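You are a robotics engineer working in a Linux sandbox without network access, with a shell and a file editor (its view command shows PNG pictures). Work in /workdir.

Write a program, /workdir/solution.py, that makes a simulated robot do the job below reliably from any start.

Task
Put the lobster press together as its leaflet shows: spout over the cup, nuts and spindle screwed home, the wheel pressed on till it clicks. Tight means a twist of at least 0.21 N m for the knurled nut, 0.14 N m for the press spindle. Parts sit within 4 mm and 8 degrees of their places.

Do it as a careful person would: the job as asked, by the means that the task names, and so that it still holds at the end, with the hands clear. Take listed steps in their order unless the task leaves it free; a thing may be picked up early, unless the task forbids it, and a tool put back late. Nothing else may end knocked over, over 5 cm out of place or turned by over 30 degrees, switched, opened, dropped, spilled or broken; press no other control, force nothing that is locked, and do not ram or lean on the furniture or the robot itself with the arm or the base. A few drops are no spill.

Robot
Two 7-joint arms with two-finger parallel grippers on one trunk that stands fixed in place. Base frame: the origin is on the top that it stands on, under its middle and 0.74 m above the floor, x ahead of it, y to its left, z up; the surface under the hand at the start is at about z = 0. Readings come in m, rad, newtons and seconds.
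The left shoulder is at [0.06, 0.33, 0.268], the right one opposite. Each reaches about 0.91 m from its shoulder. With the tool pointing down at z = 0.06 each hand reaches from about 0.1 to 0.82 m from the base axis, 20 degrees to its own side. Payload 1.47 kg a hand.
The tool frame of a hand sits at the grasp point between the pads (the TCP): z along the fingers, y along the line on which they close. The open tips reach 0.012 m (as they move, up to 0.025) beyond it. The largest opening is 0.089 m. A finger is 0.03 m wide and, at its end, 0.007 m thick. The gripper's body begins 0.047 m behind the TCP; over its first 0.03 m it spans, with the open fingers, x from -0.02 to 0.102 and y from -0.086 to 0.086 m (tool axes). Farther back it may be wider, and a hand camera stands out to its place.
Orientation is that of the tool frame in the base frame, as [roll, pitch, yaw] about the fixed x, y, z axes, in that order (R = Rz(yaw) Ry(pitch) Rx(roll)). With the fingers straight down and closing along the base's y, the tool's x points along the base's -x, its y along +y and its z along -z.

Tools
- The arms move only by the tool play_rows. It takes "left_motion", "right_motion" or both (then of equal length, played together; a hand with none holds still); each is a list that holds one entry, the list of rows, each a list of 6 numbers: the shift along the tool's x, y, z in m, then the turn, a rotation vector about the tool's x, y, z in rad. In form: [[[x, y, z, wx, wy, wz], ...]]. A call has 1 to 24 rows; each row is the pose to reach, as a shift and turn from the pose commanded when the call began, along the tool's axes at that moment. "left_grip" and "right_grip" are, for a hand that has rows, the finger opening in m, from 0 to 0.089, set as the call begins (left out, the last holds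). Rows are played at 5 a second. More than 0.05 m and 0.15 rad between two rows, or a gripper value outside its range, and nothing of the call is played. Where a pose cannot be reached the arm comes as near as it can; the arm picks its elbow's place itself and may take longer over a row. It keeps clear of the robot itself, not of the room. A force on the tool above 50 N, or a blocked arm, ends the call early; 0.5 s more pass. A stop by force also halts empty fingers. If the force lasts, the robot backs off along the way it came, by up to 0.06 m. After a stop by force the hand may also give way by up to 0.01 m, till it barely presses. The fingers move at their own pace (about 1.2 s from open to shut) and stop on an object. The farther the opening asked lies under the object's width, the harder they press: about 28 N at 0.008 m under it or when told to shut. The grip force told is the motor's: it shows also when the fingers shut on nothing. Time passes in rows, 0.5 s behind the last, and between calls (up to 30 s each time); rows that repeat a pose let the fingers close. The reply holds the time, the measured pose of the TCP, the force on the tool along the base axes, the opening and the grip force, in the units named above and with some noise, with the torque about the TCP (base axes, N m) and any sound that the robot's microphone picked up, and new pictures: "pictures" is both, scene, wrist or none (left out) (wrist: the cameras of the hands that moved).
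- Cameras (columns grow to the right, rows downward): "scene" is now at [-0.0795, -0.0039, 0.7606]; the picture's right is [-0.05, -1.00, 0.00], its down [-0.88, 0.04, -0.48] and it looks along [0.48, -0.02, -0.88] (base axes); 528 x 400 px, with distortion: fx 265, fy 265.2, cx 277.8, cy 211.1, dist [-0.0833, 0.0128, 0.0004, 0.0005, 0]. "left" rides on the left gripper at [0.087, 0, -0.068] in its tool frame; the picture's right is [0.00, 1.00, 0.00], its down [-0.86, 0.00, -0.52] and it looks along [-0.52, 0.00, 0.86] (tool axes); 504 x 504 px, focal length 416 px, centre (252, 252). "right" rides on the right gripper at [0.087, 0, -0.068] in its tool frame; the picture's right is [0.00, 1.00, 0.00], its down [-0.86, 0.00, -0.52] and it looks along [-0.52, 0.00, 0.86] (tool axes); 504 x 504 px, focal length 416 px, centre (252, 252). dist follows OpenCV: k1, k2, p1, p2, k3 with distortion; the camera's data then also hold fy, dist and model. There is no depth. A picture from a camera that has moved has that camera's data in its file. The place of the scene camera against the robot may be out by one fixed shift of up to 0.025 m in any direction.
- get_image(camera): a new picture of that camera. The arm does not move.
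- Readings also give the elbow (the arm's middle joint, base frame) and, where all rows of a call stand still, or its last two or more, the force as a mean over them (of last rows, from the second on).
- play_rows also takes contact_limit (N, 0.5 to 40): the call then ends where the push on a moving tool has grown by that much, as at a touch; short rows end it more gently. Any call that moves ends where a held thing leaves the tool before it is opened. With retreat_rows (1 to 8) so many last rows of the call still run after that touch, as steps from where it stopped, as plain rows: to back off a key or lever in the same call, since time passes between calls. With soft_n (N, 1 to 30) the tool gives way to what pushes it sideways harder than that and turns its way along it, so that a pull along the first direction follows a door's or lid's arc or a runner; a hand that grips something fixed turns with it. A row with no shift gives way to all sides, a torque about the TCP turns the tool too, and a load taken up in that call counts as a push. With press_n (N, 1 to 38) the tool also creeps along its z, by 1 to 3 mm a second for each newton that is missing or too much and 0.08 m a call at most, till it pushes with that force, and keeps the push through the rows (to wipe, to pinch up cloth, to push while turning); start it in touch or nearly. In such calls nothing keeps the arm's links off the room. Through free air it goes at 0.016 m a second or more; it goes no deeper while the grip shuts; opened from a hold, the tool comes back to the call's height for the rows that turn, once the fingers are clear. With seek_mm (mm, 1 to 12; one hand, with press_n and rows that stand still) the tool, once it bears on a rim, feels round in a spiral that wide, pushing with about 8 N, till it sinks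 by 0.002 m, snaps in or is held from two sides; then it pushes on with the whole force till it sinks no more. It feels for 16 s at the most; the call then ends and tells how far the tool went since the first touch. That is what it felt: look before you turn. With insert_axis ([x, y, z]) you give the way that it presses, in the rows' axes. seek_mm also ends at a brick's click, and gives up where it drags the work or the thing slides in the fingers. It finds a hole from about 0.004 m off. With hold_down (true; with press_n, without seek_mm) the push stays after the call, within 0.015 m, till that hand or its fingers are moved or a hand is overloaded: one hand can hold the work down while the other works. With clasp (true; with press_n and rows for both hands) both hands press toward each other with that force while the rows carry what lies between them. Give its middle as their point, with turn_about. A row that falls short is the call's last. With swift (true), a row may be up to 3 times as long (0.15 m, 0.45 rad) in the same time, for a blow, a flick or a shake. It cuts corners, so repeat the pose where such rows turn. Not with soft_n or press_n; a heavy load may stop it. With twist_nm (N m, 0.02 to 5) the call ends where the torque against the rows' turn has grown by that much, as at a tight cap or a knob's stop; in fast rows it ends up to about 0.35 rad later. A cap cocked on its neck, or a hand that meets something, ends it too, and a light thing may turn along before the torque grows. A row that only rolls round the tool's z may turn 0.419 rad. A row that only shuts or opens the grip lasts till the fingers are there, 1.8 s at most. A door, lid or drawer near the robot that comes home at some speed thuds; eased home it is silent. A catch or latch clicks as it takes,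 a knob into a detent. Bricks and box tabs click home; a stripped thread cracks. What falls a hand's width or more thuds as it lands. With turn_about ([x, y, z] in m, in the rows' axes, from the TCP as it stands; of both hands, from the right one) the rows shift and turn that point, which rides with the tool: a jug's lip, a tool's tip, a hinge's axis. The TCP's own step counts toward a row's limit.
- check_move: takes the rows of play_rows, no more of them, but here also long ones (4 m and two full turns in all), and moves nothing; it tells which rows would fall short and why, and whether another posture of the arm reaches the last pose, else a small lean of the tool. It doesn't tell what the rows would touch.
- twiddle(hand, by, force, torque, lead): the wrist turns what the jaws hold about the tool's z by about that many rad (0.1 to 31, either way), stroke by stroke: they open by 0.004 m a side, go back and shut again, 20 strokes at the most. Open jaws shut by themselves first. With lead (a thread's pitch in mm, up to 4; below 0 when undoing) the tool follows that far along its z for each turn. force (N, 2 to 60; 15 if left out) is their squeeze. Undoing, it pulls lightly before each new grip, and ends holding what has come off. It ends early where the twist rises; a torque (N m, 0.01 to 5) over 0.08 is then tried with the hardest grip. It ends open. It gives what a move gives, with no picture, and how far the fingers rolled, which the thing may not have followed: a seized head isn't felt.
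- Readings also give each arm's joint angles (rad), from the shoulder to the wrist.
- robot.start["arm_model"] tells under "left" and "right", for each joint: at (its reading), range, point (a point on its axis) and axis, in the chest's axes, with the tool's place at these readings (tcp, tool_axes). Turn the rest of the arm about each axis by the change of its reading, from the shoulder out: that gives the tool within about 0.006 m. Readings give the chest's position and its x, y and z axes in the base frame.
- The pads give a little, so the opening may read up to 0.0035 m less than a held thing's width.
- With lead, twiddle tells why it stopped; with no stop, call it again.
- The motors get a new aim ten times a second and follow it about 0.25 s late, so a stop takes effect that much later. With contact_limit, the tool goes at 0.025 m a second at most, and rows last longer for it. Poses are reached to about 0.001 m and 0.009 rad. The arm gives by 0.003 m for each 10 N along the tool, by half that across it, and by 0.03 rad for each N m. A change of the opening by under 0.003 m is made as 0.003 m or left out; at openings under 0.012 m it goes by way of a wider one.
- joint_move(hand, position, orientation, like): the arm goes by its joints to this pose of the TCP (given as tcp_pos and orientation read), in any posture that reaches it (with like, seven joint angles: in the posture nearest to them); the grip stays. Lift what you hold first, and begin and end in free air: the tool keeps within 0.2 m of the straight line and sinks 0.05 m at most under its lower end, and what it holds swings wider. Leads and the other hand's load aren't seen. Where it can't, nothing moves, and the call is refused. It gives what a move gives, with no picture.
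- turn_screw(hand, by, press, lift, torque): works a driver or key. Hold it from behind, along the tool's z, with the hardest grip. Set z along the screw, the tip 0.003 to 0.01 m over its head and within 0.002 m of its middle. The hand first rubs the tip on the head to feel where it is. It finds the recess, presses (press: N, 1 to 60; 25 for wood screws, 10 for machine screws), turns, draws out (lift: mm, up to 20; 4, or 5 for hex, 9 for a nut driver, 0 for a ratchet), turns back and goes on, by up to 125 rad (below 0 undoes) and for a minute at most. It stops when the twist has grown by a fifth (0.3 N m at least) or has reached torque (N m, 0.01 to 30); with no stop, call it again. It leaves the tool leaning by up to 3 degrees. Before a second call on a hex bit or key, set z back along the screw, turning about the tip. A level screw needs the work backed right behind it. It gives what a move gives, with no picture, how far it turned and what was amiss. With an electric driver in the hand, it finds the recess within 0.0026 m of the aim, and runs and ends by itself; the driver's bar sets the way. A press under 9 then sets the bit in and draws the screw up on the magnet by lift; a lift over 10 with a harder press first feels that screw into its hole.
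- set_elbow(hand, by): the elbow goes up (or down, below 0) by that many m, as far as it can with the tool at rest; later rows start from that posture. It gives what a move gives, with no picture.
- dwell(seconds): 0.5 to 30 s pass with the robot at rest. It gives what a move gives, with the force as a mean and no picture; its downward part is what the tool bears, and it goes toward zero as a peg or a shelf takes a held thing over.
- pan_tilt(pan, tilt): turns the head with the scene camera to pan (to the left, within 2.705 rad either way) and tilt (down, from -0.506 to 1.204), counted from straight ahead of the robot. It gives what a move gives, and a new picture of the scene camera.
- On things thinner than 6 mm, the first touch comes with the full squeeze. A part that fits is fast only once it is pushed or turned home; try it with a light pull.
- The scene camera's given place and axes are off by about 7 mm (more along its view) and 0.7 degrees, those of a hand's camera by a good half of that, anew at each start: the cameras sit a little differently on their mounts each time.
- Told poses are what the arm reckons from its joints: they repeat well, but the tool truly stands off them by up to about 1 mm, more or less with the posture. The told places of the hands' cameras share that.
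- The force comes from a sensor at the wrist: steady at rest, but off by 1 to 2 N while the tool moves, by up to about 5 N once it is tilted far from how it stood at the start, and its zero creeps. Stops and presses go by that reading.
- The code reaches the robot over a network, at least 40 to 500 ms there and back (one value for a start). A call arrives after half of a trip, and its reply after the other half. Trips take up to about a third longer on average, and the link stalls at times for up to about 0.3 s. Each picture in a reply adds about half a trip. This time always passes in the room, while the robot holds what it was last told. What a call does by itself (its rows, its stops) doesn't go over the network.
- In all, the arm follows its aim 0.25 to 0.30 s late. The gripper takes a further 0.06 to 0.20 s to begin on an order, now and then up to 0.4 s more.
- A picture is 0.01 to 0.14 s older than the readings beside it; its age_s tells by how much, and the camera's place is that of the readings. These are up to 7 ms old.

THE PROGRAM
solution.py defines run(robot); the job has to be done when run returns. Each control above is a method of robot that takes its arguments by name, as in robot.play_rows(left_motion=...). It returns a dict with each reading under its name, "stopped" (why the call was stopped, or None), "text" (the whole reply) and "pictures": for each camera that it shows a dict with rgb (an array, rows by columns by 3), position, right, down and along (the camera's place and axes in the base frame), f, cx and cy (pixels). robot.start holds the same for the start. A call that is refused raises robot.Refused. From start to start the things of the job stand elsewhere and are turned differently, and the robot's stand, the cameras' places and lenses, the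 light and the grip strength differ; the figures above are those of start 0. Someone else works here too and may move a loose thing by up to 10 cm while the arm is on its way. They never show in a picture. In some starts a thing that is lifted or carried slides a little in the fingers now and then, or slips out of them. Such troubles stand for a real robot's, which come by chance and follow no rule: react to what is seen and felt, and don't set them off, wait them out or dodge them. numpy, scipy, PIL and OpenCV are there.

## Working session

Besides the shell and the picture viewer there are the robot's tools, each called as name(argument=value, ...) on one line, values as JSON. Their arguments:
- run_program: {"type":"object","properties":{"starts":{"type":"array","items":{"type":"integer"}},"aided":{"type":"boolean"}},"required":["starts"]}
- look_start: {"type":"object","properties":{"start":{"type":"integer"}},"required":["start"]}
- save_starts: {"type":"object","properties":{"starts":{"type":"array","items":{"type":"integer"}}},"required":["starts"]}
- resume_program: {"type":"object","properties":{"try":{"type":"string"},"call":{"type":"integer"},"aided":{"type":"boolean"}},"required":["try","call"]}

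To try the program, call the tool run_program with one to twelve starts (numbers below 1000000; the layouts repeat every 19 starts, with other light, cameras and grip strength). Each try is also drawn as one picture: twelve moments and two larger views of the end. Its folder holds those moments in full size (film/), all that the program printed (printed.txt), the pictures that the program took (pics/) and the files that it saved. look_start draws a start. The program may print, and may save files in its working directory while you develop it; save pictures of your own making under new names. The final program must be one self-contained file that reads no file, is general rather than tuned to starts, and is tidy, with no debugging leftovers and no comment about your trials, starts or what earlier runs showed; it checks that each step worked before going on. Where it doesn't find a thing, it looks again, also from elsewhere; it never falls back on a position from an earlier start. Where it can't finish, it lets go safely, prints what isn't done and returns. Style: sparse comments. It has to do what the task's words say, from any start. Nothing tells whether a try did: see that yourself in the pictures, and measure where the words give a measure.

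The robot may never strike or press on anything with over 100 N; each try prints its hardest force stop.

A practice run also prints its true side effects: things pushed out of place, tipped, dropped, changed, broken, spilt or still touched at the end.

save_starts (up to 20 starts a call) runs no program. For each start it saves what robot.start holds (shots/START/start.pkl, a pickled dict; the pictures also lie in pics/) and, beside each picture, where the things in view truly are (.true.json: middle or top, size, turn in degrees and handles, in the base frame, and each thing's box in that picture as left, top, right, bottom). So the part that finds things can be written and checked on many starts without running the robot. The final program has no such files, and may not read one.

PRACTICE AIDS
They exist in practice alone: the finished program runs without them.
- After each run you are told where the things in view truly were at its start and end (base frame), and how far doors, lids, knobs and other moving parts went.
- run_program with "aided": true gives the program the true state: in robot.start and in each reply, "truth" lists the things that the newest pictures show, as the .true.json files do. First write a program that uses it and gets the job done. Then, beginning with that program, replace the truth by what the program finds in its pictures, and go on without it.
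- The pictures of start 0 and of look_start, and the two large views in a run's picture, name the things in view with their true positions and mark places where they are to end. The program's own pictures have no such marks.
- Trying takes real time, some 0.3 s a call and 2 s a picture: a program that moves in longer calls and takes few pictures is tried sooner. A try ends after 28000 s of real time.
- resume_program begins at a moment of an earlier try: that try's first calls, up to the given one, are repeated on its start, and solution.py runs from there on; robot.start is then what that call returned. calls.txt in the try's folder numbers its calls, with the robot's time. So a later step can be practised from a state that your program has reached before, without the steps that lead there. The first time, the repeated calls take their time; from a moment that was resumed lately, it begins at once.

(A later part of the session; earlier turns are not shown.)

run_program(starts=[19,20,21,22,23,26,27,29,30,33,34,36], aided=true)

```text
start 19: the program ran to its end; ended at 1352 s after 516 calls; force stops 0; side effects: none; picture: runs/036_start19/film.png
truly, at the start (base frame, m): juice pot middle [0.39, 0.245, 0.033], turned -28.0 degrees; strainer basket middle [0.463, 0.413, 0.041], turned -158.0 degrees; press ram middle [0.278, 0.39, 0.049], turned -132.0 degrees; sauce cup middle [0.149, 0.093, 0.016], turned 6.0 degrees; column foot middle [0.392, -0.283, 0.017], turned -138.0 degrees; fluted column middle [0.415, -0.142, 0.058], turned -91.0 degrees; column foot middle [0.219, 0.099, 0.009], turned 83.0 degrees; fluted column middle [0.413, -0.202, 0.058], turned -91.0 degrees; press bridge middle [0.173, -0.17, 0.009], turned -85.0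 degrees; knurled nut middle [0.253, -0.055, 0.013], turned 127.0 degrees; knurled nut middle [0.55, -0.223, 0.013], turned 85.0 degrees; press spindle middle [0.468, -0.053, 0.029], turned -169.0 degrees; hand wheel middle [0.268, -0.368, 0.015], turned -25.0 degrees; parts board middle [0.333, -0.22, 0.019], turned -91.0 degrees; lobster press leaflet middle [0.619, 0.095, 0.133], turned -87.0 degrees
truly, at the end (base frame, m): juice pot middle [0.371, 0.054, 0.053], turned -90.0 degrees; strainer basket middle [0.387, 0.054, 0.065], turned -178.0 degrees; press ram middle [0.387, 0.054, 0.077], turned -131.0 degrees; sauce cup middle [0.305, 0.054, 0.036], turned 19.0 degrees; column foot middle [0.386, -0.025, 0.029], turned -167.0 degrees; fluted column middle [0.386, 0.134, 0.088], turned -72.0 degrees; column foot middle [0.386, 0.135, 0.029], turned -58.0 degrees; fluted column middle [0.387, -0.026, 0.088], turned -91.0 degrees; press bridge middle [0.386, 0.054, 0.147], turned -90.0 degrees; knurled nut middle [0.386, 0.134, 0.168], turned 107.0 degrees; knurled nut middle [0.386, -0.026, 0.168], turned 80.0 degrees; press spindle middle [0.386, 0.054, 0.157], turned -106.0 degrees; hand wheel middle [0.386, 0.054, 0.185], turned -30.0 degrees
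The cup: is no longer where it was. # 89
The wheel: the wheel had to be set down elsewhere first. # 466
The press is put together. # 516

start 20: the program ran to its end; ended at 1362 s after 497 calls; force stops 0; side effects: none; picture: runs/036_start20/film.png
truly, at the start (base frame, m): juice pot middle [0.37, 0.354, 0.033], turned 92.0 degrees; strainer basket middle [0.345, 0.499, 0.041], turned 14.0 degrees; press ram middle [0.221, 0.169, 0.049], turned -122.0 degrees; sauce cup middle [0.144, 0.012, 0.016], turned 171.0 degrees; column foot middle [0.225, 0.074, 0.009], turned -71.0 degrees; fluted column middle [0.446, -0.078, 0.058], turned -90.0 degrees; column foot middle [0.212, -0.089, 0.009], turned 171.0 degrees; fluted column middle [0.446, -0.138, 0.058], turned -90.0 degrees; press bridge middle [0.19, -0.243, 0.009], turned -93.0 degrees; knurled nut middle [0.357, -0.193, 0.021], turned -101.0 degrees; knurled nut middle [0.328, -0.036, 0.018], turned 100.0 degrees; press spindle middle [0.529, -0.265, 0.013], turned -147.0 degrees; hand wheel middle [0.367, -0.348, 0.014], turned -155.0 degrees; lobster press leaflet middle [0.62, 0.104, 0.133], turned -90.0 degrees; parts board middle [0.366, -0.158, 0.019], turned -90.0 degrees
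truly, at the end (base frame, m): juice pot middle [0.371, 0.104, 0.053], turned -91.0 degrees; strainer basket middle [0.386, 0.104, 0.065], turned 13.0 degrees; press ram middle [0.387, 0.104, 0.077], turned -121.0 degrees; sauce cup middle [0.303, 0.104, 0.036], turned 151.0 degrees; column foot middle [0.387, 0.024, 0.029], turned -61.0 degrees; fluted column middle [0.386, 0.025, 0.088], turned -90.0 degrees; column foot middle [0.386, 0.185, 0.029], turned -179.0 degrees; fluted column middle [0.386, 0.183, 0.088], turned -60.0 degrees; press bridge middle [0.386, 0.104, 0.147], turned -90.0 degrees; knurled nut middle [0.386, 0.184, 0.168], turned -122.0 degrees; knurled nut middle [0.386, 0.024, 0.168], turned 72.0 degrees; press spindle middle [0.386, 0.104, 0.157], turned -101.0 degrees; hand wheel middle [0.386, 0.104, 0.185], turned -30.0 degrees; parts board middle [0.366, -0.158, 0.019], turned -90.0 degrees
The wheel: the wheel had to be set down elsewhere first. # 448
The press is put together. # 497

start 21: the program ran to its end; ended at 1570 s after 570 calls; force stops 0; side effects: none; picture: runs/036_start21/film.png
truly, at the start (base frame, m): juice pot middle [0.419, 0.02, 0.033], turned -164.0 degrees; strainer basket middle [0.285, 0.235, 0.041], turned -96.0 degrees; press ram middle [0.217, -0.045, 0.049], turned 152.0 degrees; sauce cup middle [0.099, 0.031, 0.016], turned 161.0 degrees; column foot middle [0.468, -0.321, 0.009], turned -98.0 degrees; fluted column middle [0.446, -0.378, 0.058], turned -90.0 degrees; column foot middle [0.187, -0.168, 0.009], turned 0.0 degrees; fluted column middle [0.446, -0.438, 0.058], turned -90.0 degrees; knurled nut middle [0.47, -0.263, 0.013], turned 177.0 degrees; press spindle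 middle [0.188, -0.383, 0.029], turned 29.0 degrees; hand wheel middle [0.483, -0.536, 0.02], turned 165.0 degrees; parts board middle [0.366, -0.458, 0.019], turned -90.0 degrees; lobster press leaflet middle [0.611, -0.247, 0.133], turned -90.0 degrees
truly, at the end (base frame, m): juice pot middle [0.372, -0.197, 0.053], turned -90.0 degrees; strainer basket middle [0.386, -0.196, 0.065], turned -117.0 degrees; press ram middle [0.387, -0.196, 0.077], turned 152.0 degrees; sauce cup middle [0.304, -0.196, 0.036], turned 161.0 degrees; column foot middle [0.386, -0.277, 0.029], turned -62.0 degrees; fluted column middle [0.387, -0.116, 0.088], turned -91.0 degrees; column foot middle [0.387, -0.116, 0.029], turned -5.0 degrees; fluted column middle [0.387, -0.276, 0.088], turned -90.0 degrees; press bridge middle [0.386, -0.197, 0.147], turned -90.0 degrees; knurled nut middle [0.386, -0.276, 0.168], turned 141.0 degrees; knurled nut middle [0.386, -0.116, 0.168], turned 144.0 degrees; press spindle middle [0.386, -0.197, 0.157], turned -17.0 degrees; hand wheel middle [0.386, -0.197, 0.185], turned 30.0 degrees; parts board middle [0.366, -0.458, 0.019], turned -90.0 degrees; spinach layer middle [0.314, 0.54, 0.013], turned -90.0 degrees
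The foot: the foot had to be set down elsewhere first. # 250
The foot: slipped out of the fingers. # 261
The wheel: the wheel had to be set down elsewhere first. # 518
The press is put together. # 570

start 22: the program ran to its end; ended at 1350 s after 506 calls; force stops 0; side effects: none; picture: runs/036_start22/film.png
truly, at the start (base frame, m): juice pot middle [0.191, 0.04, 0.033], turned 84.0 degrees; strainer basket middle [0.564, 0.328, 0.041], turned -130.0 degrees; press ram middle [0.294, 0.277, 0.049], turned -8.0 degrees; sauce cup middle [0.278, 0.19, 0.016], turned 154.0 degrees; column foot middle [0.412, 0.194, 0.009], turned 35.0 degrees; fluted column middle [0.446, -0.128, 0.058], turned -90.0 degrees; column foot middle [0.219, -0.076, 0.009], turned 97.0 degrees; fluted column middle [0.446, -0.188, 0.058], turned -90.0 degrees; press bridge middle [0.28, -0.208, 0.017], turned -90.0 degrees; knurled nut middle [0.404, -0.373, 0.013], turned -22.0 degrees; knurled nut middle [0.352, -0.25, 0.021], turned 90.0 degrees; press spindle middle [0.182, -0.207, 0.029], turned -60.0 degrees; hand wheel middle [0.485, -0.279, 0.02], turned 83.0 degrees; lobster press leaflet middle [0.615, 0.027, 0.133], turned -86.0 degrees; parts board middle [0.366, -0.208, 0.019], turned -90.0 degrees
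truly, at the end (base frame, m): juice pot middle [0.371, 0.054, 0.053], turned -90.0 degrees; strainer basket middle [0.386, 0.054, 0.065], turned -130.0 degrees; press ram middle [0.386, 0.054, 0.077], turned -8.0 degrees; sauce cup middle [0.303, 0.054, 0.036], turned -145.0 degrees; column foot middle [0.386, -0.025, 0.029], turned 174.0 degrees; fluted column middle [0.386, 0.135, 0.088], turned -91.0 degrees; column foot middle [0.387, 0.134, 0.029], turned 97.0 degrees; fluted column middle [0.386, -0.025, 0.088], turned -91.0 degrees; press bridge middle [0.387, 0.053, 0.147], turned -90.0 degrees; knurled nut middle [0.386, 0.134, 0.168], turned -44.0 degrees; knurled nut middle [0.386, -0.026, 0.168], turned 79.0 degrees; press spindle middle [0.387, 0.053, 0.157], turned -127.0 degrees; hand wheel middle [0.387, 0.053, 0.185], turned -90.0 degrees; parts board middle [0.366, -0.208, 0.019], turned -90.0 degrees
The wheel: the wheel had to be set down elsewhere first. # 455
The press is put together. # 506

start 23: the program ran to its end; ended at 1728 s after 669 calls; force stops 0; side effects: none; picture: runs/036_start23/film.png
truly, at the start (base frame, m): juice pot middle [0.351, 0.14, 0.033], turned 13.0 degrees; strainer basket middle [0.499, 0.331, 0.041], turned 79.0 degrees; press ram middle [0.19, -0.07, 0.049], turned -10.0 degrees; sauce cup middle [0.118, 0.195, 0.016], turned 47.0 degrees; column foot middle [0.203, -0.187, 0.009], turned 35.0 degrees; fluted column middle [0.446, -0.228, 0.058], turned -90.0 degrees; column foot middle [0.14, -0.208, 0.009], turned -113.0 degrees; fluted column middle [0.446, -0.288, 0.058], turned -90.0 degrees; press bridge middle [0.28, -0.308, 0.017], turned -90.0 degrees; knurled nut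 middle [0.393, -0.178, 0.013], turned -76.0 degrees; knurled nut middle [0.289, -0.457, 0.013], turned 94.0 degrees; press spindle middle [0.388, -0.228, 0.038], turned -90.0 degrees; hand wheel middle [0.418, -0.363, 0.022], turned -90.0 degrees; parts board middle [0.366, -0.308, 0.019], turned -90.0 degrees; lobster press leaflet middle [0.596, -0.016, 0.133], turned -89.0 degrees
truly, at the end (base frame, m): juice pot middle [0.372, -0.046, 0.053], turned -90.0 degrees; strainer basket middle [0.387, -0.047, 0.065], turned 108.0 degrees; press ram middle [0.387, -0.047, 0.077], turned -11.0 degrees; sauce cup middle [0.304, -0.046, 0.036], turned 107.0 degrees; column foot middle [0.386, -0.126, 0.029], turned 125.0 degrees; fluted column middle [0.386, 0.035, 0.088], turned -93.0 degrees; column foot middle [0.385, 0.034, 0.029], turned -104.0 degrees; fluted column middle [0.387, -0.126, 0.088], turned -90.0 degrees; press bridge middle [0.386, -0.047, 0.147], turned -90.0 degrees; knurled nut middle [0.386, -0.126, 0.168], turned -99.0 degrees; knurled nut middle [0.386, 0.034, 0.168], turned 67.0 degrees; press spindle middle [0.386, -0.047, 0.157], turned -57.0 degrees; hand wheel middle [0.386, -0.047, 0.185], turned 30.0 degrees; parts board middle [0.366, -0.308, 0.019], turned -90.0 degrees
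The foot: slipped out of the fingers. # 342
The nut: is no longer where it was. # 452
The wheel: the wheel had to be set down elsewhere first. # 613
The press is put together. # 669

start 26: the program ran to its end; ended at 1428 s after 512 calls; force stops 0; side effects: none; picture: runs/036_start26/film.png
truly, at the start (base frame, m): juice pot middle [0.352, 0.157, 0.033], turned -173.0 degrees; strainer basket middle [0.529, 0.218, 0.041], turned -80.0 degrees; press ram middle [0.357, 0.338, 0.049], turned 87.0 degrees; sauce cup middle [0.237, 0.173, 0.016], turned -66.0 degrees; column foot middle [0.191, -0.049, 0.009], turned 27.0 degrees; fluted column middle [0.446, -0.232, 0.058], turned -90.0 degrees; column foot middle [0.251, 0.075, 0.009], turned -151.0 degrees; fluted column middle [0.446, -0.292, 0.058], turned -90.0 degrees; press bridge middle [0.297, -0.452, 0.015], turned 78.0 degrees; knurled nut middle [0.159, -0.11, 0.013], turned 159.0 degrees; knurled nut middle [0.244, -0.112, 0.013], turned 49.0 degrees; press spindle middle [0.39, -0.512, 0.029], turned 105.0 degrees; hand wheel middle [0.507, -0.393, 0.015], turned 98.0 degrees; lobster press leaflet middle [0.597, -0.072, 0.133], turned -88.0 degrees; parts board middle [0.366, -0.313, 0.019], turned -90.0 degrees
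truly, at the end (base frame, m): juice pot middle [0.37, -0.047, 0.053], turned -91.0 degrees; strainer basket middle [0.385, -0.047, 0.065], turned -79.0 degrees; press ram middle [0.386, -0.047, 0.077], turned 87.0 degrees; sauce cup middle [0.303, -0.046, 0.036], turned -15.0 degrees; column foot middle [0.385, 0.034, 0.029], turned 27.0 degrees; fluted column middle [0.386, 0.034, 0.088], turned -88.0 degrees; column foot middle [0.387, -0.126, 0.029], turned -72.0 degrees; fluted column middle [0.386, -0.126, 0.088], turned -89.0 degrees; press bridge middle [0.386, -0.045, 0.147], turned 90.0 degrees; knurled nut middle [0.386, -0.126, 0.168], turned 135.0 degrees; knurled nut middle [0.386, 0.034, 0.168], turned 19.0 degrees; press spindle middle [0.386, -0.045, 0.157], turned 67.0 degrees; hand wheel middle [0.386, -0.045, 0.185], turned -149.0 degrees; parts board middle [0.366, -0.313, 0.019], turned -90.0 degrees
The wheel: the wheel had to be set down elsewhere first. # 457
The press is put together. # 512

start 27: the program ran to its end; ended at 1433 s after 541 calls; force stops 0; side effects: none; picture: runs/036_start27/film.png
truly, at the start (base frame, m): juice pot middle [0.348, 0.274, 0.033], turned 18.0 degrees; strainer basket middle [0.352, 0.436, 0.041], turned -67.0 degrees; press ram middle [0.218, 0.399, 0.049], turned 106.0 degrees; sauce cup middle [0.126, 0.214, 0.016], turned 148.0 degrees; column foot middle [0.121, -0.095, 0.009], turned 87.0 degrees; fluted column middle [0.396, -0.078, 0.058], turned -90.0 degrees; column foot middle [0.321, -0.021, 0.009], turned -77.0 degrees; fluted column middle [0.396, -0.138, 0.058], turned -90.0 degrees; press bridge middle [0.164, -0.252, 0.009], turned -75.0 degrees; knurled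 nut middle [0.132, 0.049, 0.013], turned 166.0 degrees; knurled nut middle [0.278, -0.329, 0.013], turned -172.0 degrees; press spindle middle [0.188, 0.074, 0.029], turned -27.0 degrees; hand wheel middle [0.393, -0.234, 0.022], turned 112.0 degrees; lobster press leaflet middle [0.557, 0.073, 0.133], turned -89.0 degrees; parts board middle [0.316, -0.158, 0.019], turned -90.0 degrees
truly, at the end (base frame, m): juice pot middle [0.322, 0.104, 0.053], turned -91.0 degrees; strainer basket middle [0.337, 0.103, 0.065], turned -87.0 degrees; press ram middle [0.337, 0.104, 0.077], turned 147.0 degrees; sauce cup middle [0.254, 0.103, 0.036], turned 127.0 degrees; column foot middle [0.336, 0.184, 0.029], turned 127.0 degrees; fluted column middle [0.336, 0.024, 0.088], turned -90.0 degrees; column foot middle [0.336, 0.025, 0.029], turned -88.0 degrees; fluted column middle [0.336, 0.184, 0.088], turned -90.0 degrees; press bridge middle [0.335, 0.103, 0.147], turned 90.0 degrees; knurled nut middle [0.336, 0.184, 0.168], turned 142.0 degrees; knurled nut middle [0.336, 0.024, 0.168], turned 165.0 degrees; press spindle middle [0.335, 0.103, 0.157], turned -25.0 degrees; hand wheel middle [0.335, 0.103, 0.185], turned 29.0 degrees
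The foot: lies otherwise than it seemed. # 214
The foot: the column had to be set down elsewhere first. # 236
The wheel: the wheel had to be set down elsewhere first. # 487
The press is put together. # 541

start 29: the program ran to its end; ended at 1518 s after 582 calls; force stops 0; side effects: none; picture: runs/036_start29/film.png
truly, at the start (base frame, m): juice pot middle [0.444, 0.296, 0.033], turned -69.0 degrees; strainer basket middle [0.474, 0.447, 0.041], turned 81.0 degrees; press ram middle [0.218, 0.422, 0.049], turned 60.0 degrees; sauce cup middle [0.207, 0.229, 0.016], turned -177.0 degrees; column foot middle [0.244, 0.124, 0.009], turned 12.0 degrees; fluted column middle [0.446, -0.078, 0.058], turned -90.0 degrees; column foot middle [0.478, 0.002, 0.009], turned 66.0 degrees; fluted column middle [0.446, -0.138, 0.058], turned -90.0 degrees; press bridge middle [0.221, -0.174, 0.014], turned -127.0 degrees; knurled nut middle [0.279, -0.046, 0.021], turned -150.0 degrees; knurled nut middle [0.326, -0.306, 0.013], turned 155.0 degrees; press spindle middle [0.403, -0.125, 0.037], turned -32.0 degrees; hand wheel middle [0.494, -0.252, 0.015], turned 12.0 degrees; parts board middle [0.366, -0.158, 0.019], turned -90.0 degrees; lobster press leaflet middle [0.631, 0.132, 0.133], turned -91.0 degrees
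truly, at the end (base frame, m): juice pot middle [0.371, 0.103, 0.053], turned -89.0 degrees; strainer basket middle [0.386, 0.104, 0.065], turned 81.0 degrees; press ram middle [0.386, 0.104, 0.077], turned 61.0 degrees; sauce cup middle [0.304, 0.104, 0.036], turned 172.0 degrees; column foot middle [0.385, 0.184, 0.029], turned -48.0 degrees; fluted column middle [0.386, 0.024, 0.088], turned -90.0 degrees; column foot middle [0.386, 0.023, 0.029], turned -29.0 degrees; fluted column middle [0.386, 0.184, 0.088], turned -90.0 degrees; press bridge middle [0.386, 0.103, 0.147], turned -90.0 degrees; knurled nut middle [0.386, 0.184, 0.168], turned -173.0 degrees; knurled nut middle [0.386, 0.024, 0.168], turned 135.0 degrees; press spindle middle [0.386, 0.103, 0.157], turned -30.0 degrees; hand wheel middle [0.386, 0.103, 0.185], turned 90.0 degrees; parts board middle [0.366, -0.158, 0.019], turned -90.0 degrees
The foot: slipped out of the fingers. # 216
The foot: the foot had to be set down elsewhere first. # 243
The nut: is no longer where it was. # 347
The wheel: slipped out of the fingers. # 498
The wheel: the wheel had to be set down elsewhere first. # 532
The press is put together. # 582

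start 30: the program ran to its end; ended at 1403 s after 523 calls; force stops 0; side effects: none; picture: runs/036_start30/film.png
truly, at the start (base frame, m): juice pot middle [0.302, 0.256, 0.033], turned 84.0 degrees; strainer basket middle [0.445, 0.374, 0.041], turned 180.0 degrees; press ram middle [0.183, 0.45, 0.049], turned 61.0 degrees; sauce cup middle [0.47, 0.114, 0.016], turned -129.0 degrees; column foot middle [0.209, 0.138, 0.009], turned -166.0 degrees; fluted column middle [0.446, -0.078, 0.058], turned -90.0 degrees; column foot middle [0.389, -0.346, 0.009], turned 56.0 degrees; fluted column middle [0.446, -0.138, 0.058], turned -90.0 degrees; press bridge middle [0.146, -0.048, 0.009], turned 64.0 degrees; knurled nut middle [0.187, -0.248, 0.013], turned 124.0 degrees; knurled nut middle [0.243, -0.336, 0.013], turned -133.0 degrees; press spindle middle [0.351, -0.013, 0.029], turned 82.0 degrees; hand wheel middle [0.418, -0.213, 0.022], turned -90.0 degrees; parts board middle [0.366, -0.158, 0.019], turned -90.0 degrees; lobster press leaflet middle [0.628, 0.132, 0.133], turned -89.0 degrees
truly, at the end (base frame, m): juice pot middle [0.372, 0.104, 0.053], turned -91.0 degrees; strainer basket middle [0.387, 0.104, 0.065], turned -161.0 degrees; press ram middle [0.386, 0.104, 0.077], turned 41.0 degrees; sauce cup middle [0.305, 0.105, 0.036], turned -130.0 degrees; column foot middle [0.387, 0.184, 0.029], turned 44.0 degrees; fluted column middle [0.386, 0.184, 0.088], turned -71.0 degrees; column foot middle [0.387, 0.024, 0.029], turned -93.0 degrees; fluted column middle [0.386, 0.024, 0.088], turned -91.0 degrees; press bridge middle [0.387, 0.103, 0.147], turned 90.0 degrees; knurled nut middle [0.386, 0.024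, 0.168], turned 62.0 degrees; knurled nut middle [0.386, 0.184, 0.168], turned -167.0 degrees; press spindle middle [0.387, 0.103, 0.157], turned 116.0 degrees; hand wheel middle [0.387, 0.103, 0.185], turned 30.0 degrees; parts board middle [0.366, -0.158, 0.019], turned -90.0 degrees
The wheel: the wheel had to be set down elsewhere first. # 472
The press is put together. # 523

start 33: the program ran to its end; ended at 1422 s after 504 calls; force stops 0; side effects: none; picture: runs/036_start33/film.png
truly, at the start (base frame, m): juice pot middle [0.343, 0.31, 0.033], turned -104.0 degrees; strainer basket middle [0.397, 0.493, 0.041], turned 89.0 degrees; press ram middle [0.276, 0.444, 0.049], turned -118.0 degrees; sauce cup middle [0.185, 0.244, 0.016], turned 94.0 degrees; column foot middle [0.155, 0.008, 0.009], turned 130.0 degrees; fluted column middle [0.396, -0.078, 0.058], turned -90.0 degrees; column foot middle [0.191, 0.083, 0.009], turned -40.0 degrees; fluted column middle [0.396, -0.138, 0.058], turned -90.0 degrees; press bridge middle [0.23, -0.158, 0.017], turned -90.0 degrees; knurled nut middle [0.442, -0.031, 0.013], turned -54.0 degrees; knurled nut middle [0.206, -0.294, 0.013], turned 13.0 degrees; press spindle middle [0.275, -0.201, 0.037], turned 12.0 degrees; hand wheel middle [0.395, -0.231, 0.022], turned -70.0 degrees; lobster press leaflet middle [0.566, 0.221, 0.133], turned -92.0 degrees; parts board middle [0.316, -0.158, 0.019], turned -90.0 degrees
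truly, at the end (base frame, m): juice pot middle [0.321, 0.104, 0.053], turned -89.0 degrees; strainer basket middle [0.336, 0.103, 0.065], turned 70.0 degrees; press ram middle [0.336, 0.103, 0.077], turned -117.0 degrees; sauce cup middle [0.254, 0.104, 0.036], turned 63.0 degrees; column foot middle [0.336, 0.184, 0.029], turned -160.0 degrees; fluted column middle [0.336, 0.184, 0.088], turned -71.0 degrees; column foot middle [0.335, 0.024, 0.029], turned 29.0 degrees; fluted column middle [0.336, 0.025, 0.088], turned -91.0 degrees; press bridge middle [0.336, 0.103, 0.147], turned -90.0 degrees; knurled nut middle [0.336, 0.184, 0.168], turned -81.0 degrees; knurled nut middle [0.336, 0.024, 0.168], turned -26.0 degrees; press spindle middle [0.336, 0.103, 0.157], turned 55.0 degrees; hand wheel middle [0.336, 0.103, 0.185], turned -30.0 degrees
The wheel: the wheel had to be set down elsewhere first. # 451
The press is put together. # 504

start 34: the program ran to its end; ended at 1524 s after 511 calls; force stops 0; side effects: none; picture: runs/036_start34/film.png
truly, at the start (base frame, m): juice pot middle [0.416, 0.292, 0.033], turned -87.0 degrees; strainer basket middle [0.474, 0.476, 0.041], turned -45.0 degrees; press ram middle [0.177, 0.261, 0.049], turned 169.0 degrees; sauce cup middle [0.239, 0.034, 0.016], turned -20.0 degrees; column foot middle [0.304, -0.059, 0.017], turned -95.0 degrees; fluted column middle [0.446, -0.078, 0.058], turned -90.0 degrees; column foot middle [0.359, -0.333, 0.009], turned 167.0 degrees; fluted column middle [0.446, -0.138, 0.058], turned -90.0 degrees; press bridge middle [0.253, -0.203, 0.017], turned -72.0 degrees; knurled nut middle [0.484, -0.021, 0.013], turned -131.0 degrees; knurled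 nut middle [0.37, -0.19, 0.021], turned -136.0 degrees; press spindle middle [0.121, -0.018, 0.029], turned -171.0 degrees; hand wheel middle [0.475, -0.245, 0.022], turned -174.0 degrees; parts board middle [0.366, -0.158, 0.019], turned -90.0 degrees; lobster press leaflet middle [0.627, 0.131, 0.133], turned -89.0 degrees
truly, at the end (base frame, m): juice pot middle [0.372, 0.104, 0.053], turned -90.0 degrees; strainer basket middle [0.386, 0.103, 0.065], turned -64.0 degrees; press ram middle [0.387, 0.103, 0.077], turned -161.0 degrees; sauce cup middle [0.304, 0.103, 0.036], turned -17.0 degrees; column foot middle [0.386, 0.183, 0.029], turned -134.0 degrees; fluted column middle [0.387, 0.184, 0.088], turned -90.0 degrees; column foot middle [0.386, 0.023, 0.029], turned 51.0 degrees; fluted column middle [0.387, 0.024, 0.088], turned -91.0 degrees; press bridge middle [0.387, 0.104, 0.147], turned -90.0 degrees; knurled nut middle [0.386, 0.184, 0.168], turned -170.0 degrees; knurled nut middle [0.386, 0.024, 0.168], turned -157.0 degrees; press spindle middle [0.387, 0.104, 0.157], turned 133.0 degrees; hand wheel middle [0.387, 0.104, 0.185], turned 90.0 degrees; parts board middle [0.366, -0.158, 0.019], turned -90.0 degrees
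The foot: is no longer where it was. # 205
The wheel: the wheel had to be set down elsewhere first. # 463
The press is put together. # 511

start 36: the program ran to its end; ended at 1508 s after 524 calls; force stops 0; side effects: none; picture: runs/036_start36/film.png
truly, at the start (base frame, m): juice pot middle [0.348, 0.151, 0.033], turned -58.0 degrees; strainer basket middle [0.452, 0.335, 0.041], turned 34.0 degrees; press ram middle [0.271, 0.336, 0.049], turned 132.0 degrees; sauce cup middle [0.144, 0.002, 0.016], turned 7.0 degrees; column foot middle [0.116, 0.066, 0.009], turned -160.0 degrees; fluted column middle [0.407, -0.144, 0.058], turned -87.0 degrees; column foot middle [0.292, -0.302, 0.017], turned -135.0 degrees; fluted column middle [0.41, -0.204, 0.058], turned -87.0 degrees; press bridge middle [0.239, -0.132, 0.017], turned 170.0 degrees; knurled nut middle [0.095, -0.176, 0.013], turned -168.0 degrees; knurled nut middle [0.248, -0.438, 0.013], turned 107.0 degrees; press spindle middle [0.414, -0.03, 0.029], turned -3.0 degrees; hand wheel middle [0.431, -0.296, 0.022], turned 75.0 degrees; lobster press leaflet middle [0.578, 0.03, 0.133], turned -89.0 degrees; parts board middle [0.331, -0.228, 0.019], turned -87.0 degrees
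truly, at the end (base frame, m): juice pot middle [0.321, 0.003, 0.053], turned -89.0 degrees; strainer basket middle [0.337, 0.003, 0.065], turned 64.0 degrees; press ram middle [0.336, 0.002, 0.077], turned 112.0 degrees; sauce cup middle [0.255, 0.004, 0.036], turned 16.0 degrees; column foot middle [0.337, -0.076, 0.029], turned 82.0 degrees; fluted column middle [0.337, 0.084, 0.088], turned -86.0 degrees; column foot middle [0.336, 0.084, 0.029], turned 15.0 degrees; fluted column middle [0.336, -0.076, 0.088], turned -86.0 degrees; press bridge middle [0.336, 0.003, 0.147], turned 90.0 degrees; knurled nut middle [0.336, 0.084, 0.168], turned -171.0 degrees; knurled nut middle [0.336, -0.076, 0.168], turned 36.0 degrees; press spindle middle [0.336, 0.003, 0.157], turned -49.0 degrees; hand wheel middle [0.336, 0.003, 0.185], turned -30.0 degrees
The foot: is no longer where it was. # 214
The wheel: the wheel had to be set down elsewhere first. # 473
The press is put together. # 524
```

```bash
cd /workdir; grep -h -E "offered|taken" runs/036_start*/log.txt | awk 'NR%4==3||NR%4==0' | cut -c1-150 | head -24; grep -h -E "call [0-9]+ " runs/036_start*/log.txt | cut -c1-160 | awk '{$1="";$2="";$5="";print}' | sort | uniq -c | sort -rn | head -20; grep -h -E "REFUSED|travel|unsteady" runs/036_start*/log.txt | awk '{print $1}' | sort | uniq -c
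```

```text
    offered # 462 t 1266.6 [-0.2, -0.4, -0.0] [-0.0, -1.0, 2.0] F [-0.3, -0.5, 0.2] gap 39.6 []
    taken # 463 t 1268.0 [-0.0, 0.9, 0.1] [-0.0, -1.0, 2.0] F [-0.9, -0.8, 0.1] gap 23.6 []
    offered # 444 t 1279.3 [-0.5, -0.7, -0.0] [0.0, -7.0, 4.0] F [0.7, -1.2, 4.3] gap 39.5 []
    taken # 445 t 1280.8 [0.2, -1.2, -0.1] [0.0, -6.0, -0.0] F [3.5, -1.7, 4.4] gap 23.6 []
    offered # 514 t 1474.9 [0.3, -0.8, -0.1] [-2.0, 0.0, -5.0] F [0.9, -0.5, -1.7] gap 39.6 []
    taken # 515 t 1476.4 [-0.1, -0.8, 0.0] [-2.0, -1.0, -3.0] F [-0.7, -0.6, -1.6] gap 23.8 []
    offered # 451 t 1265.0 [0.0, 0.7, 0.3] [8.0, 1.0, -3.0] F [-0.1, -1.7, -0.3] gap 39.6 []
    taken # 452 t 1266.4 [0.1, 0.6, 0.2] [8.0, 0.0, -5.0] F [0.3, -2.0, -0.2] gap 23.6 []
    offered # 609 t 1630.1 [0.3, 0.0, 0.1] [0.0, 4.0, -1.0] F [-1.8, -3.2, 3.8] gap 39.6 []
    taken # 610 t 1631.8 [0.2, -0.4, -0.1] [0.0, 4.0, -1.0] F [-3.0, -4.2, 3.9] gap 23.6 []
    offered # 453 t 1330.4 [0.5, -0.4, 0.4] [2.0, 2.0, -1.0] F [0.2, -0.5, 0.0] gap 39.7 []
    taken # 454 t 1332.0 [-0.2, -0.4, 0.0] [2.0, 2.0, 1.0] F [-2.1, -0.9, 0.3] gap 23.7 []
    offered # 483 t 1344.6 [0.1, 0.5, -0.8] [3.0, -6.0, -1.0] F [-0.2, -2.0, -0.8] gap 39.6 []
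    taken # 484 t 1346.0 [-0.0, 0.6, 0.1] [-4.0, -6.0, 1.0] F [-1.3, -2.0, -0.9] gap 23.6 []
    offered # 528 t 1437.6 [0.2, 0.1, -0.1] [2.0, -2.0, -1.0] F [-0.4, -0.6, 1.1] gap 39.6 []
    taken # 529 t 1439.0 [-0.3, 0.5, 0.0] [2.0, -2.0, 2.0] F [-3.0, -0.7, 1.5] gap 23.6 []
    offered # 468 t 1317.4 [0.5, -0.1, 0.2] [1.0, 2.0, -2.0] F [-0.5, -0.3, 0.1] gap 39.6 []
    taken # 469 t 1318.9 [0.3, 0.0, 0.6] [3.0, 1.0, -2.0] F [-1.2, -0.4, 1.1] gap 23.7 []
    offered # 447 t 1321.7 [-0.2, -0.1, -0.3] [3.0, -1.0, 2.0] F [1.8, -0.5, 0.4] gap 39.6 []
    taken # 448 t 1323.0 [-0.2, -0.2, -0.3] [3.0, -2.0, 2.0] F [1.5, -0.6, 0.5] gap 23.7 []
    offered # 459 t 1427.3 [-0.3, -0.0, -0.8] [-1.0, 1.0, -4.0] F [-2.6, -0.2, 2.4] gap 39.6 []
    taken # 460 t 1429.0 [-1.2, 0.3, -0.6] [3.0, -6.0, -3.0] F [-4.8, -0.1, 2.5] gap 23.8 []
    offered # 469 t 1410.1 [0.0, -0.5, -0.1] [8.0, -6.0, -4.0] F [0.5, -0.5, 2.9] gap 39.7 []
    taken # 470 t 1411.7 [-0.2, -0.6, 0.0] [8.0, -6.0, -3.0] F [-0.6, -0.7, 3.0] gap 23.5 []
     12   play_rows t  None snap
      2   play_rows t  stopped in row 4 (left hand): it sank and bears again, or is held from two sides; the commanded pose is now the measured one None
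      1   play_rows t  stopped in row 9 (right hand): the held thing left the tool; the commanded pose is now the measured one thud
      1   play_rows t  stopped in row 5 (left hand): the held thing left the tool; the commanded pose is now the measured one None
      1   play_rows t  stopped in row 4 (right hand): the held thing left the tool; the commanded pose is now the measured one None
      1   play_rows t  stopped in row 4 (left hand): the held thing left the tool; the commanded pose is now the measured one None
      9 REFUSED
      1 travel
```

```bash
cd /workdir; cat src/a_util.py; sed -n 1,220p src/b_shape.py
```

```text
"""Assembles the lobster press with two arms, guided by the hand cameras and by touch."""
import copy
import itertools
import math
from contextlib import contextmanager, suppress
from functools import cache, cached_property

import cv2
import numpy as np
from scipy.spatial.distance import cdist
from scipy.spatial.transform import Rotation

HANDS = ("left", "right")
UP = np.array([0.0, 0.0, 1.0])
DOWN = np.diag([-1.0, 1.0, -1.0])
MM = 0.001


def vec(*values):
    return np.array(values, float)


def norm(v):
    return np.linalg.norm(v, axis=-1)


def unit(v):
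    return v / np.maximum(norm(v)[..., None], 1e-12)


def rot(w):
    return Rotation.from_rotvec(w).as_matrix()


def rotvec(R):
    return Rotation.from_matrix(R).as_rotvec()


def yaw_rot(a):
    return rot(UP * a)


def heading(a):
    return vec(math.cos(a), math.sin(a), 0.0)


def wrap(a):
    return (a + math.pi) % math.tau - math.pi


def angle(a, b):
    return math.atan2(norm(np.cross(a, b)), a @ b)


def swing(a, b):
    """The smallest rotation that takes direction a to direction b."""
    axis = np.cross(a, b)
    if norm(axis) < 1e-9:
        axis = np.cross(a, [0.6, 0.8, 0.0] if abs(a[2]) > 0.5 else UP)
    return rot(unit(axis) * angle(a, b))


class Pose:
    def __init__(self, p=(0, 0, 0), R=np.eye(3)):
        self.p, self.R = np.array(p, float), np.array(R, float)

    def __matmul__(self, other):
        return Pose(self.p + self.R @ other.p, self.R @ other.R)

    def __call__(self, points):
        return np.asarray(points) @ self.R.T + self.p

    def local(self, points):
        return (np.asarray(points) - self.p) @ self.R

    def inv(self):
        return Pose(-self.p @ self.R, self.R.T)

    def shifted(self, d):
        return Pose(self.p + d, self.R)

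    def raised(self, dz):
        return self.shifted(UP * dz)

    def turned(self, R, about=None):
        about = self.p if about is None else about
        return Pose(about + R @ (self.p - about), R @ self.R)

    def toward(self, other, s):
        return Pose(self.p + s * (other.p - self.p), rot(s * rotvec(other.R @ self.R.T)) @ self.R)

    def gap_to(self, other):
        return norm(other.p - self.p), norm(rotvec(other.R @ self.R.T))

    @property
    def axis(self):
        return self.R[:, 2]

    @property
    def yaw(self):
        return math.atan2(self.R[1, 0], self.R[0, 0])


def tool_down(yaw, lean=0.0):
    """Fingers down with the camera facing along yaw; lean swings the tips toward that heading."""
    return yaw_rot(yaw) @ rot([0, -lean, 0]) @ DOWN


# ---------------------------------------------------------------- shapes (given in mm)

def spaced(points, step):
    """Evenly spread points on a polyline, and its direction at each."""
    points = np.asarray(points, float)
    along = np.r_[0, np.cumsum(norm(np.diff(points, axis=0)))]
    count = max(2, round(along[-1] / step))
    s = (np.arange(count) + 0.5) * along[-1] / count
    piece = np.searchsorted(along, s) - 1
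    direction = unit(points[piece + 1] - points[piece])
    return points[piece] + direction * (s - along[piece])[:, None], direction


def hoop(radius, z, x=0.0, y=0.0):
    a = np.linspace(0, math.tau, 121)
    return np.c_[x + radius * np.cos(a), y + radius * np.sin(a), np.full_like(a, z)]


class Lathe:
    """A body of revolution, from its outline as (radius, height), counterclockwise."""
    CELL = 0.25 * MM

    def __init__(self, outline, at=(0, 0, 0), stuff="steel", hole=False):
        self.outline, self.at = np.array(outline, float) * MM, np.array(at, float) * MM
        self.stuff, self.hole = stuff, hole
        self.low = vec(0, self.outline[:, 1].min() - 4 * MM)
        self.high = self.outline.max(0) + 4 * MM

    @cached_property
    def table(self):
        grid = np.stack(np.meshgrid(*(np.arange(a, b + self.CELL, self.CELL)
                                      for a, b in zip(self.low, self.high)), indexing="ij"), -1)
        nearest, inside = np.full(grid.shape[:2], 9.0), np.zeros(grid.shape[:2], bool)
        for a, b in zip(self.outline, np.roll(self.outline, -1, 0)):
            if a[0] or b[0]:
                s = np.clip((grid - a) @ (b - a) / ((b - a) @ (b - a)), 0, 1)
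                nearest = np.minimum(nearest, norm(grid - a - s[..., None] * (b - a)))
            if a[1] != b[1]:
                s = (grid[..., 1] + 1e-7 - a[1]) / (b[1] - a[1])
                inside ^= (s >= 0) & (s < 1) & (grid[..., 0] < a[0] + s * (b[0] - a[0]))
        return np.where(inside, -nearest, nearest)

    def distance(self, points):
        d = points - self.at
        r, z = np.hypot(d[..., 0], d[..., 1]), d[..., 2]
        rc, zc = np.minimum(r, self.high[0]), np.clip(z, self.low[1], self.high[1])
        near = self.table[(rc / self.CELL + 0.5).astype(int), ((zc - self.low[1]) / self.CELL + 0.5).astype(int)]
        return np.where((r > rc) | (z != zc), np.hypot(near, np.hypot(r - rc, z - zc)), near)

    def flanks(self):
        for a, b in zip(self.outline, np.roll(self.outline, -1, 0)):
            if a[0] or b[0]:
                yield a, b

    def contour(self, eye, step):
        eye = eye - self.at
        reach, bearing = math.hypot(eye[0], eye[1]), math.atan2(eye[1], eye[0])
        for a, b in self.flanks():
            dr, dz = b - a
            if dz < step * 0.8 or reach < 1e-6 or self.hole:
                continue
            c = (a[0] + dr * (eye[2] - a[1]) / dz) / reach
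            if abs(c) < 0.97:
                for sign in (-1, 1):
                    out = heading(bearing + sign * math.acos(c))
                    yield spaced([self.at + out * r + UP * z for r, z in (a, b)], step)

    def skin(self, step):
        for a, b in self.flanks():
            for r, z in np.linspace(a, b, 2 + int(norm(b - a) / step))[:-1]:
                yield spaced(hoop(max(r, 1e-4), z), step)[0] + self.at


class Tube:
    hole = False

    def __init__(self, line, radius, stuff="steel"):
        self.line, self.radius, self.stuff = np.array(line, float) * MM, radius * MM, stuff

    def distance(self, points):
        nearest = 9.0
        for a, b in zip(self.line, self.line[1:]):
            s = np.clip((points - a) @ (b - a) / ((b - a) @ (b - a)), 0, 1)
            nearest = np.minimum(nearest, norm(points - a - s[..., None] * (b - a)))
        return nearest - self.radius

    def contour(self, eye, step):
        middle, along = spaced(self.line, step)
        aside = unit(np.cross(along, eye - middle)) * self.radius
        return (middle + aside, along), (middle - aside, along)

    def skin(self, step):
        middle, along = spaced(self.line, step)
        aside = unit(np.cross(along, UP + 0.01))
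        return [middle + self.radius * d for d in (aside, -aside, np.cross(aside, along), np.cross(along, aside))]


class Torus(Tube):
    def __init__(self, major, z, radius, stuff):
        super().__init__(hoop(major, z), radius, stuff)
        self.major, self.z = major * MM, z * MM

    def distance(self, points):
        return np.hypot(norm(points[..., :2]) - self.major, points[..., 2] - self.z) - self.radius


class Block:
    hole = False

    def __init__(self, low, high, stuff="steel", frame=Pose(), rounding=0.0):
        self.low, self.high = np.array(low, float) * MM, np.array(high, float) * MM
        self.stuff, self.frame, self.rounding = stuff, frame, rounding * MM

    def distance(self, points):
        d = np.abs(self.frame.local(points) - (self.low + self.high) / 2) - (self.high - self.low) / 2 + self.rounding
        return norm(np.maximum(d, 0)) + np.minimum(d.max(-1), 0) - self.rounding

    def corners(self):
        return self.frame([np.where([i & 1, i & 2, i & 4], self.high - self.rounding, self.low + self.rounding)
                           for i in range(8)])

    def lines(self):
        c = self.corners() / MM
        return [c[[i, i | bit]] for i in range(8) for bit in (1, 2, 4) if not i & bit]

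    def contour(self, eye, step):
        for line in self.lines() if self.rounding else ():
            for points, along in Tube(line, self.rounding / MM).contour(eye, step):
                if self.distance(points[len(points) // 2]) > -1e-6:
                    yield points, along

    def skin(self, step):
        grid = np.stack(np.meshgrid(*(np.linspace(a, b, 2 + int((b - a) / step))
                                      for a, b in zip(self.low, self.high))), -1).reshape(-1, 3)
        return [self.frame(grid[(np.isclose(grid, self.low) | np.isclose(grid, self.high)).any(1)])]


class Shape:
    """Solids with the sharp edges that show on them, and blunt ones that show only against the background.
    Turning it by `period` about z changes nothing; tipped about x by any of `tips` (degrees) it also lies still.
    `telltale` picks the edges that must show."""

    def __init__(self, name, solids, lines, period=0.0, step=2.0, tips=(), telltale=None, blunt=()):
        self.name, self.solids, self.period, self.step = name, solids, period, step * MM
        self.tips, self.telltale = tips, telltale
        self.lines = [np.array(line, float) * MM for line in lines]
        self.creases = [spaced(line, self.step) for line in self.lines]
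        self.blunt = [spaced(line * MM, self.step) for line in blunt]
        self.skins = [np.vstack(list(s.skin(2.5 * self.step))) for s in solids if not s.hole]
        self.skin = np.vstack(self.skins)
        thin = slice(None, None, max(1, len(self.skin) // 160))
        self.dots = self.skin[thin]
        self.stuffs = np.repeat([s.stuff for s in solids if not s.hole], [len(s) for s in self.skins])[thin]
        self.middle = (self.skin.min(0) + self.skin.max(0)) / 2
        if period < 4:
            self.middle[:2] = 0
        self.size = norm(self.skin - self.middle).max()
        self.sketches = {}

    def distance(self, points):
        d = np.min([s.distance(points) for s in self.solids if not s.hole], 0)
        for s in self.solids:
            if s.hole:
                d = np.maximum(d, -s.distance(points))
        return d

    def resting(self, tip, yaw):
        """The pose in which it lies on a level top, its middle over the origin."""
        R = yaw_rot(yaw) @ rot([math.radians(tip), 0, 0])
        return Pose(-R @ self.middle * [1, 1, 0] - UP * (self.skin @ R[2]).min(), R)

    def rests(self, tips, fineness):
        """Resting poses, turned in steps that move no point by more than `fineness`."""
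        poses = []
        for tip in tips:
            period = self.period if tip % 180 == 0 or self.period == math.pi else math.tau
            count = max(1, math.ceil(period * self.size / fineness))
            poses += [self.resting(tip, period * i / count) for i in range(count)]
        return poses

    def hides(self, points, eye):
        """Which points this shape covers, seen from the eye (all in its own frame)."""
        way = unit(eye - points)
        near = np.einsum("ij,ij->i", self.middle - points, way)
        half = np.sqrt(np.maximum(self.size ** 2 - norm(self.middle - points) ** 2 + near ** 2, 0))
        first, last = np.maximum(near - half, 0), np.minimum(near + half, norm(eye - points))
        hidden = np.zeros(len(points), bool)
        open_ = np.flatnonzero(last > first)
        t = first[open_] + 0.8 * MM
        for _ in range(30):
            if not len(open_):
                break
            d = self.distance(points[open_] + t[:, None] * way[open_])
            hidden[open_[d < -0.3 * MM]] = True
            t = t + np.maximum(d, 1.5 * MM)
            keep = (d >= -0.3 * MM) & (t < last[open_])
            open_, t = open_[keep], t[keep]
        return hidden

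    def edges(self, eye):
        """Visible edge points and their directions, in the shape's own frame."""
        pieces = self.creases + [piece for s in self.solids for piece in s.contour(eye, self.step)]
        for points, along in self.blunt:
            outermost = self.distance(points + 1.5 * MM * unit(points - eye)) > -0.35 * MM
            pieces.append((points[outermost], along[outermost]))
        points, along = (np.vstack(x) for x in zip(*pieces))
        seen = ~self.hides(points, eye)
        return points[seen], along[seen]

    def sketch(self, eye):
        """A few of the edges seen from about this direction."""
        key = tuple(np.round(7 * unit(eye - self.middle)).astype(int))
        if key not in self.sketches:
            points, along = self.edges(self.middle + max(0.4, 3.5 * self.size) * unit(vec(*key) + 0.01))
            some = np.linspace(0, len(points) - 1, min(len(points), 72)).astype(int)
            self.sketches[key] = points[some], along[some]
        return self.sketches[key]
```

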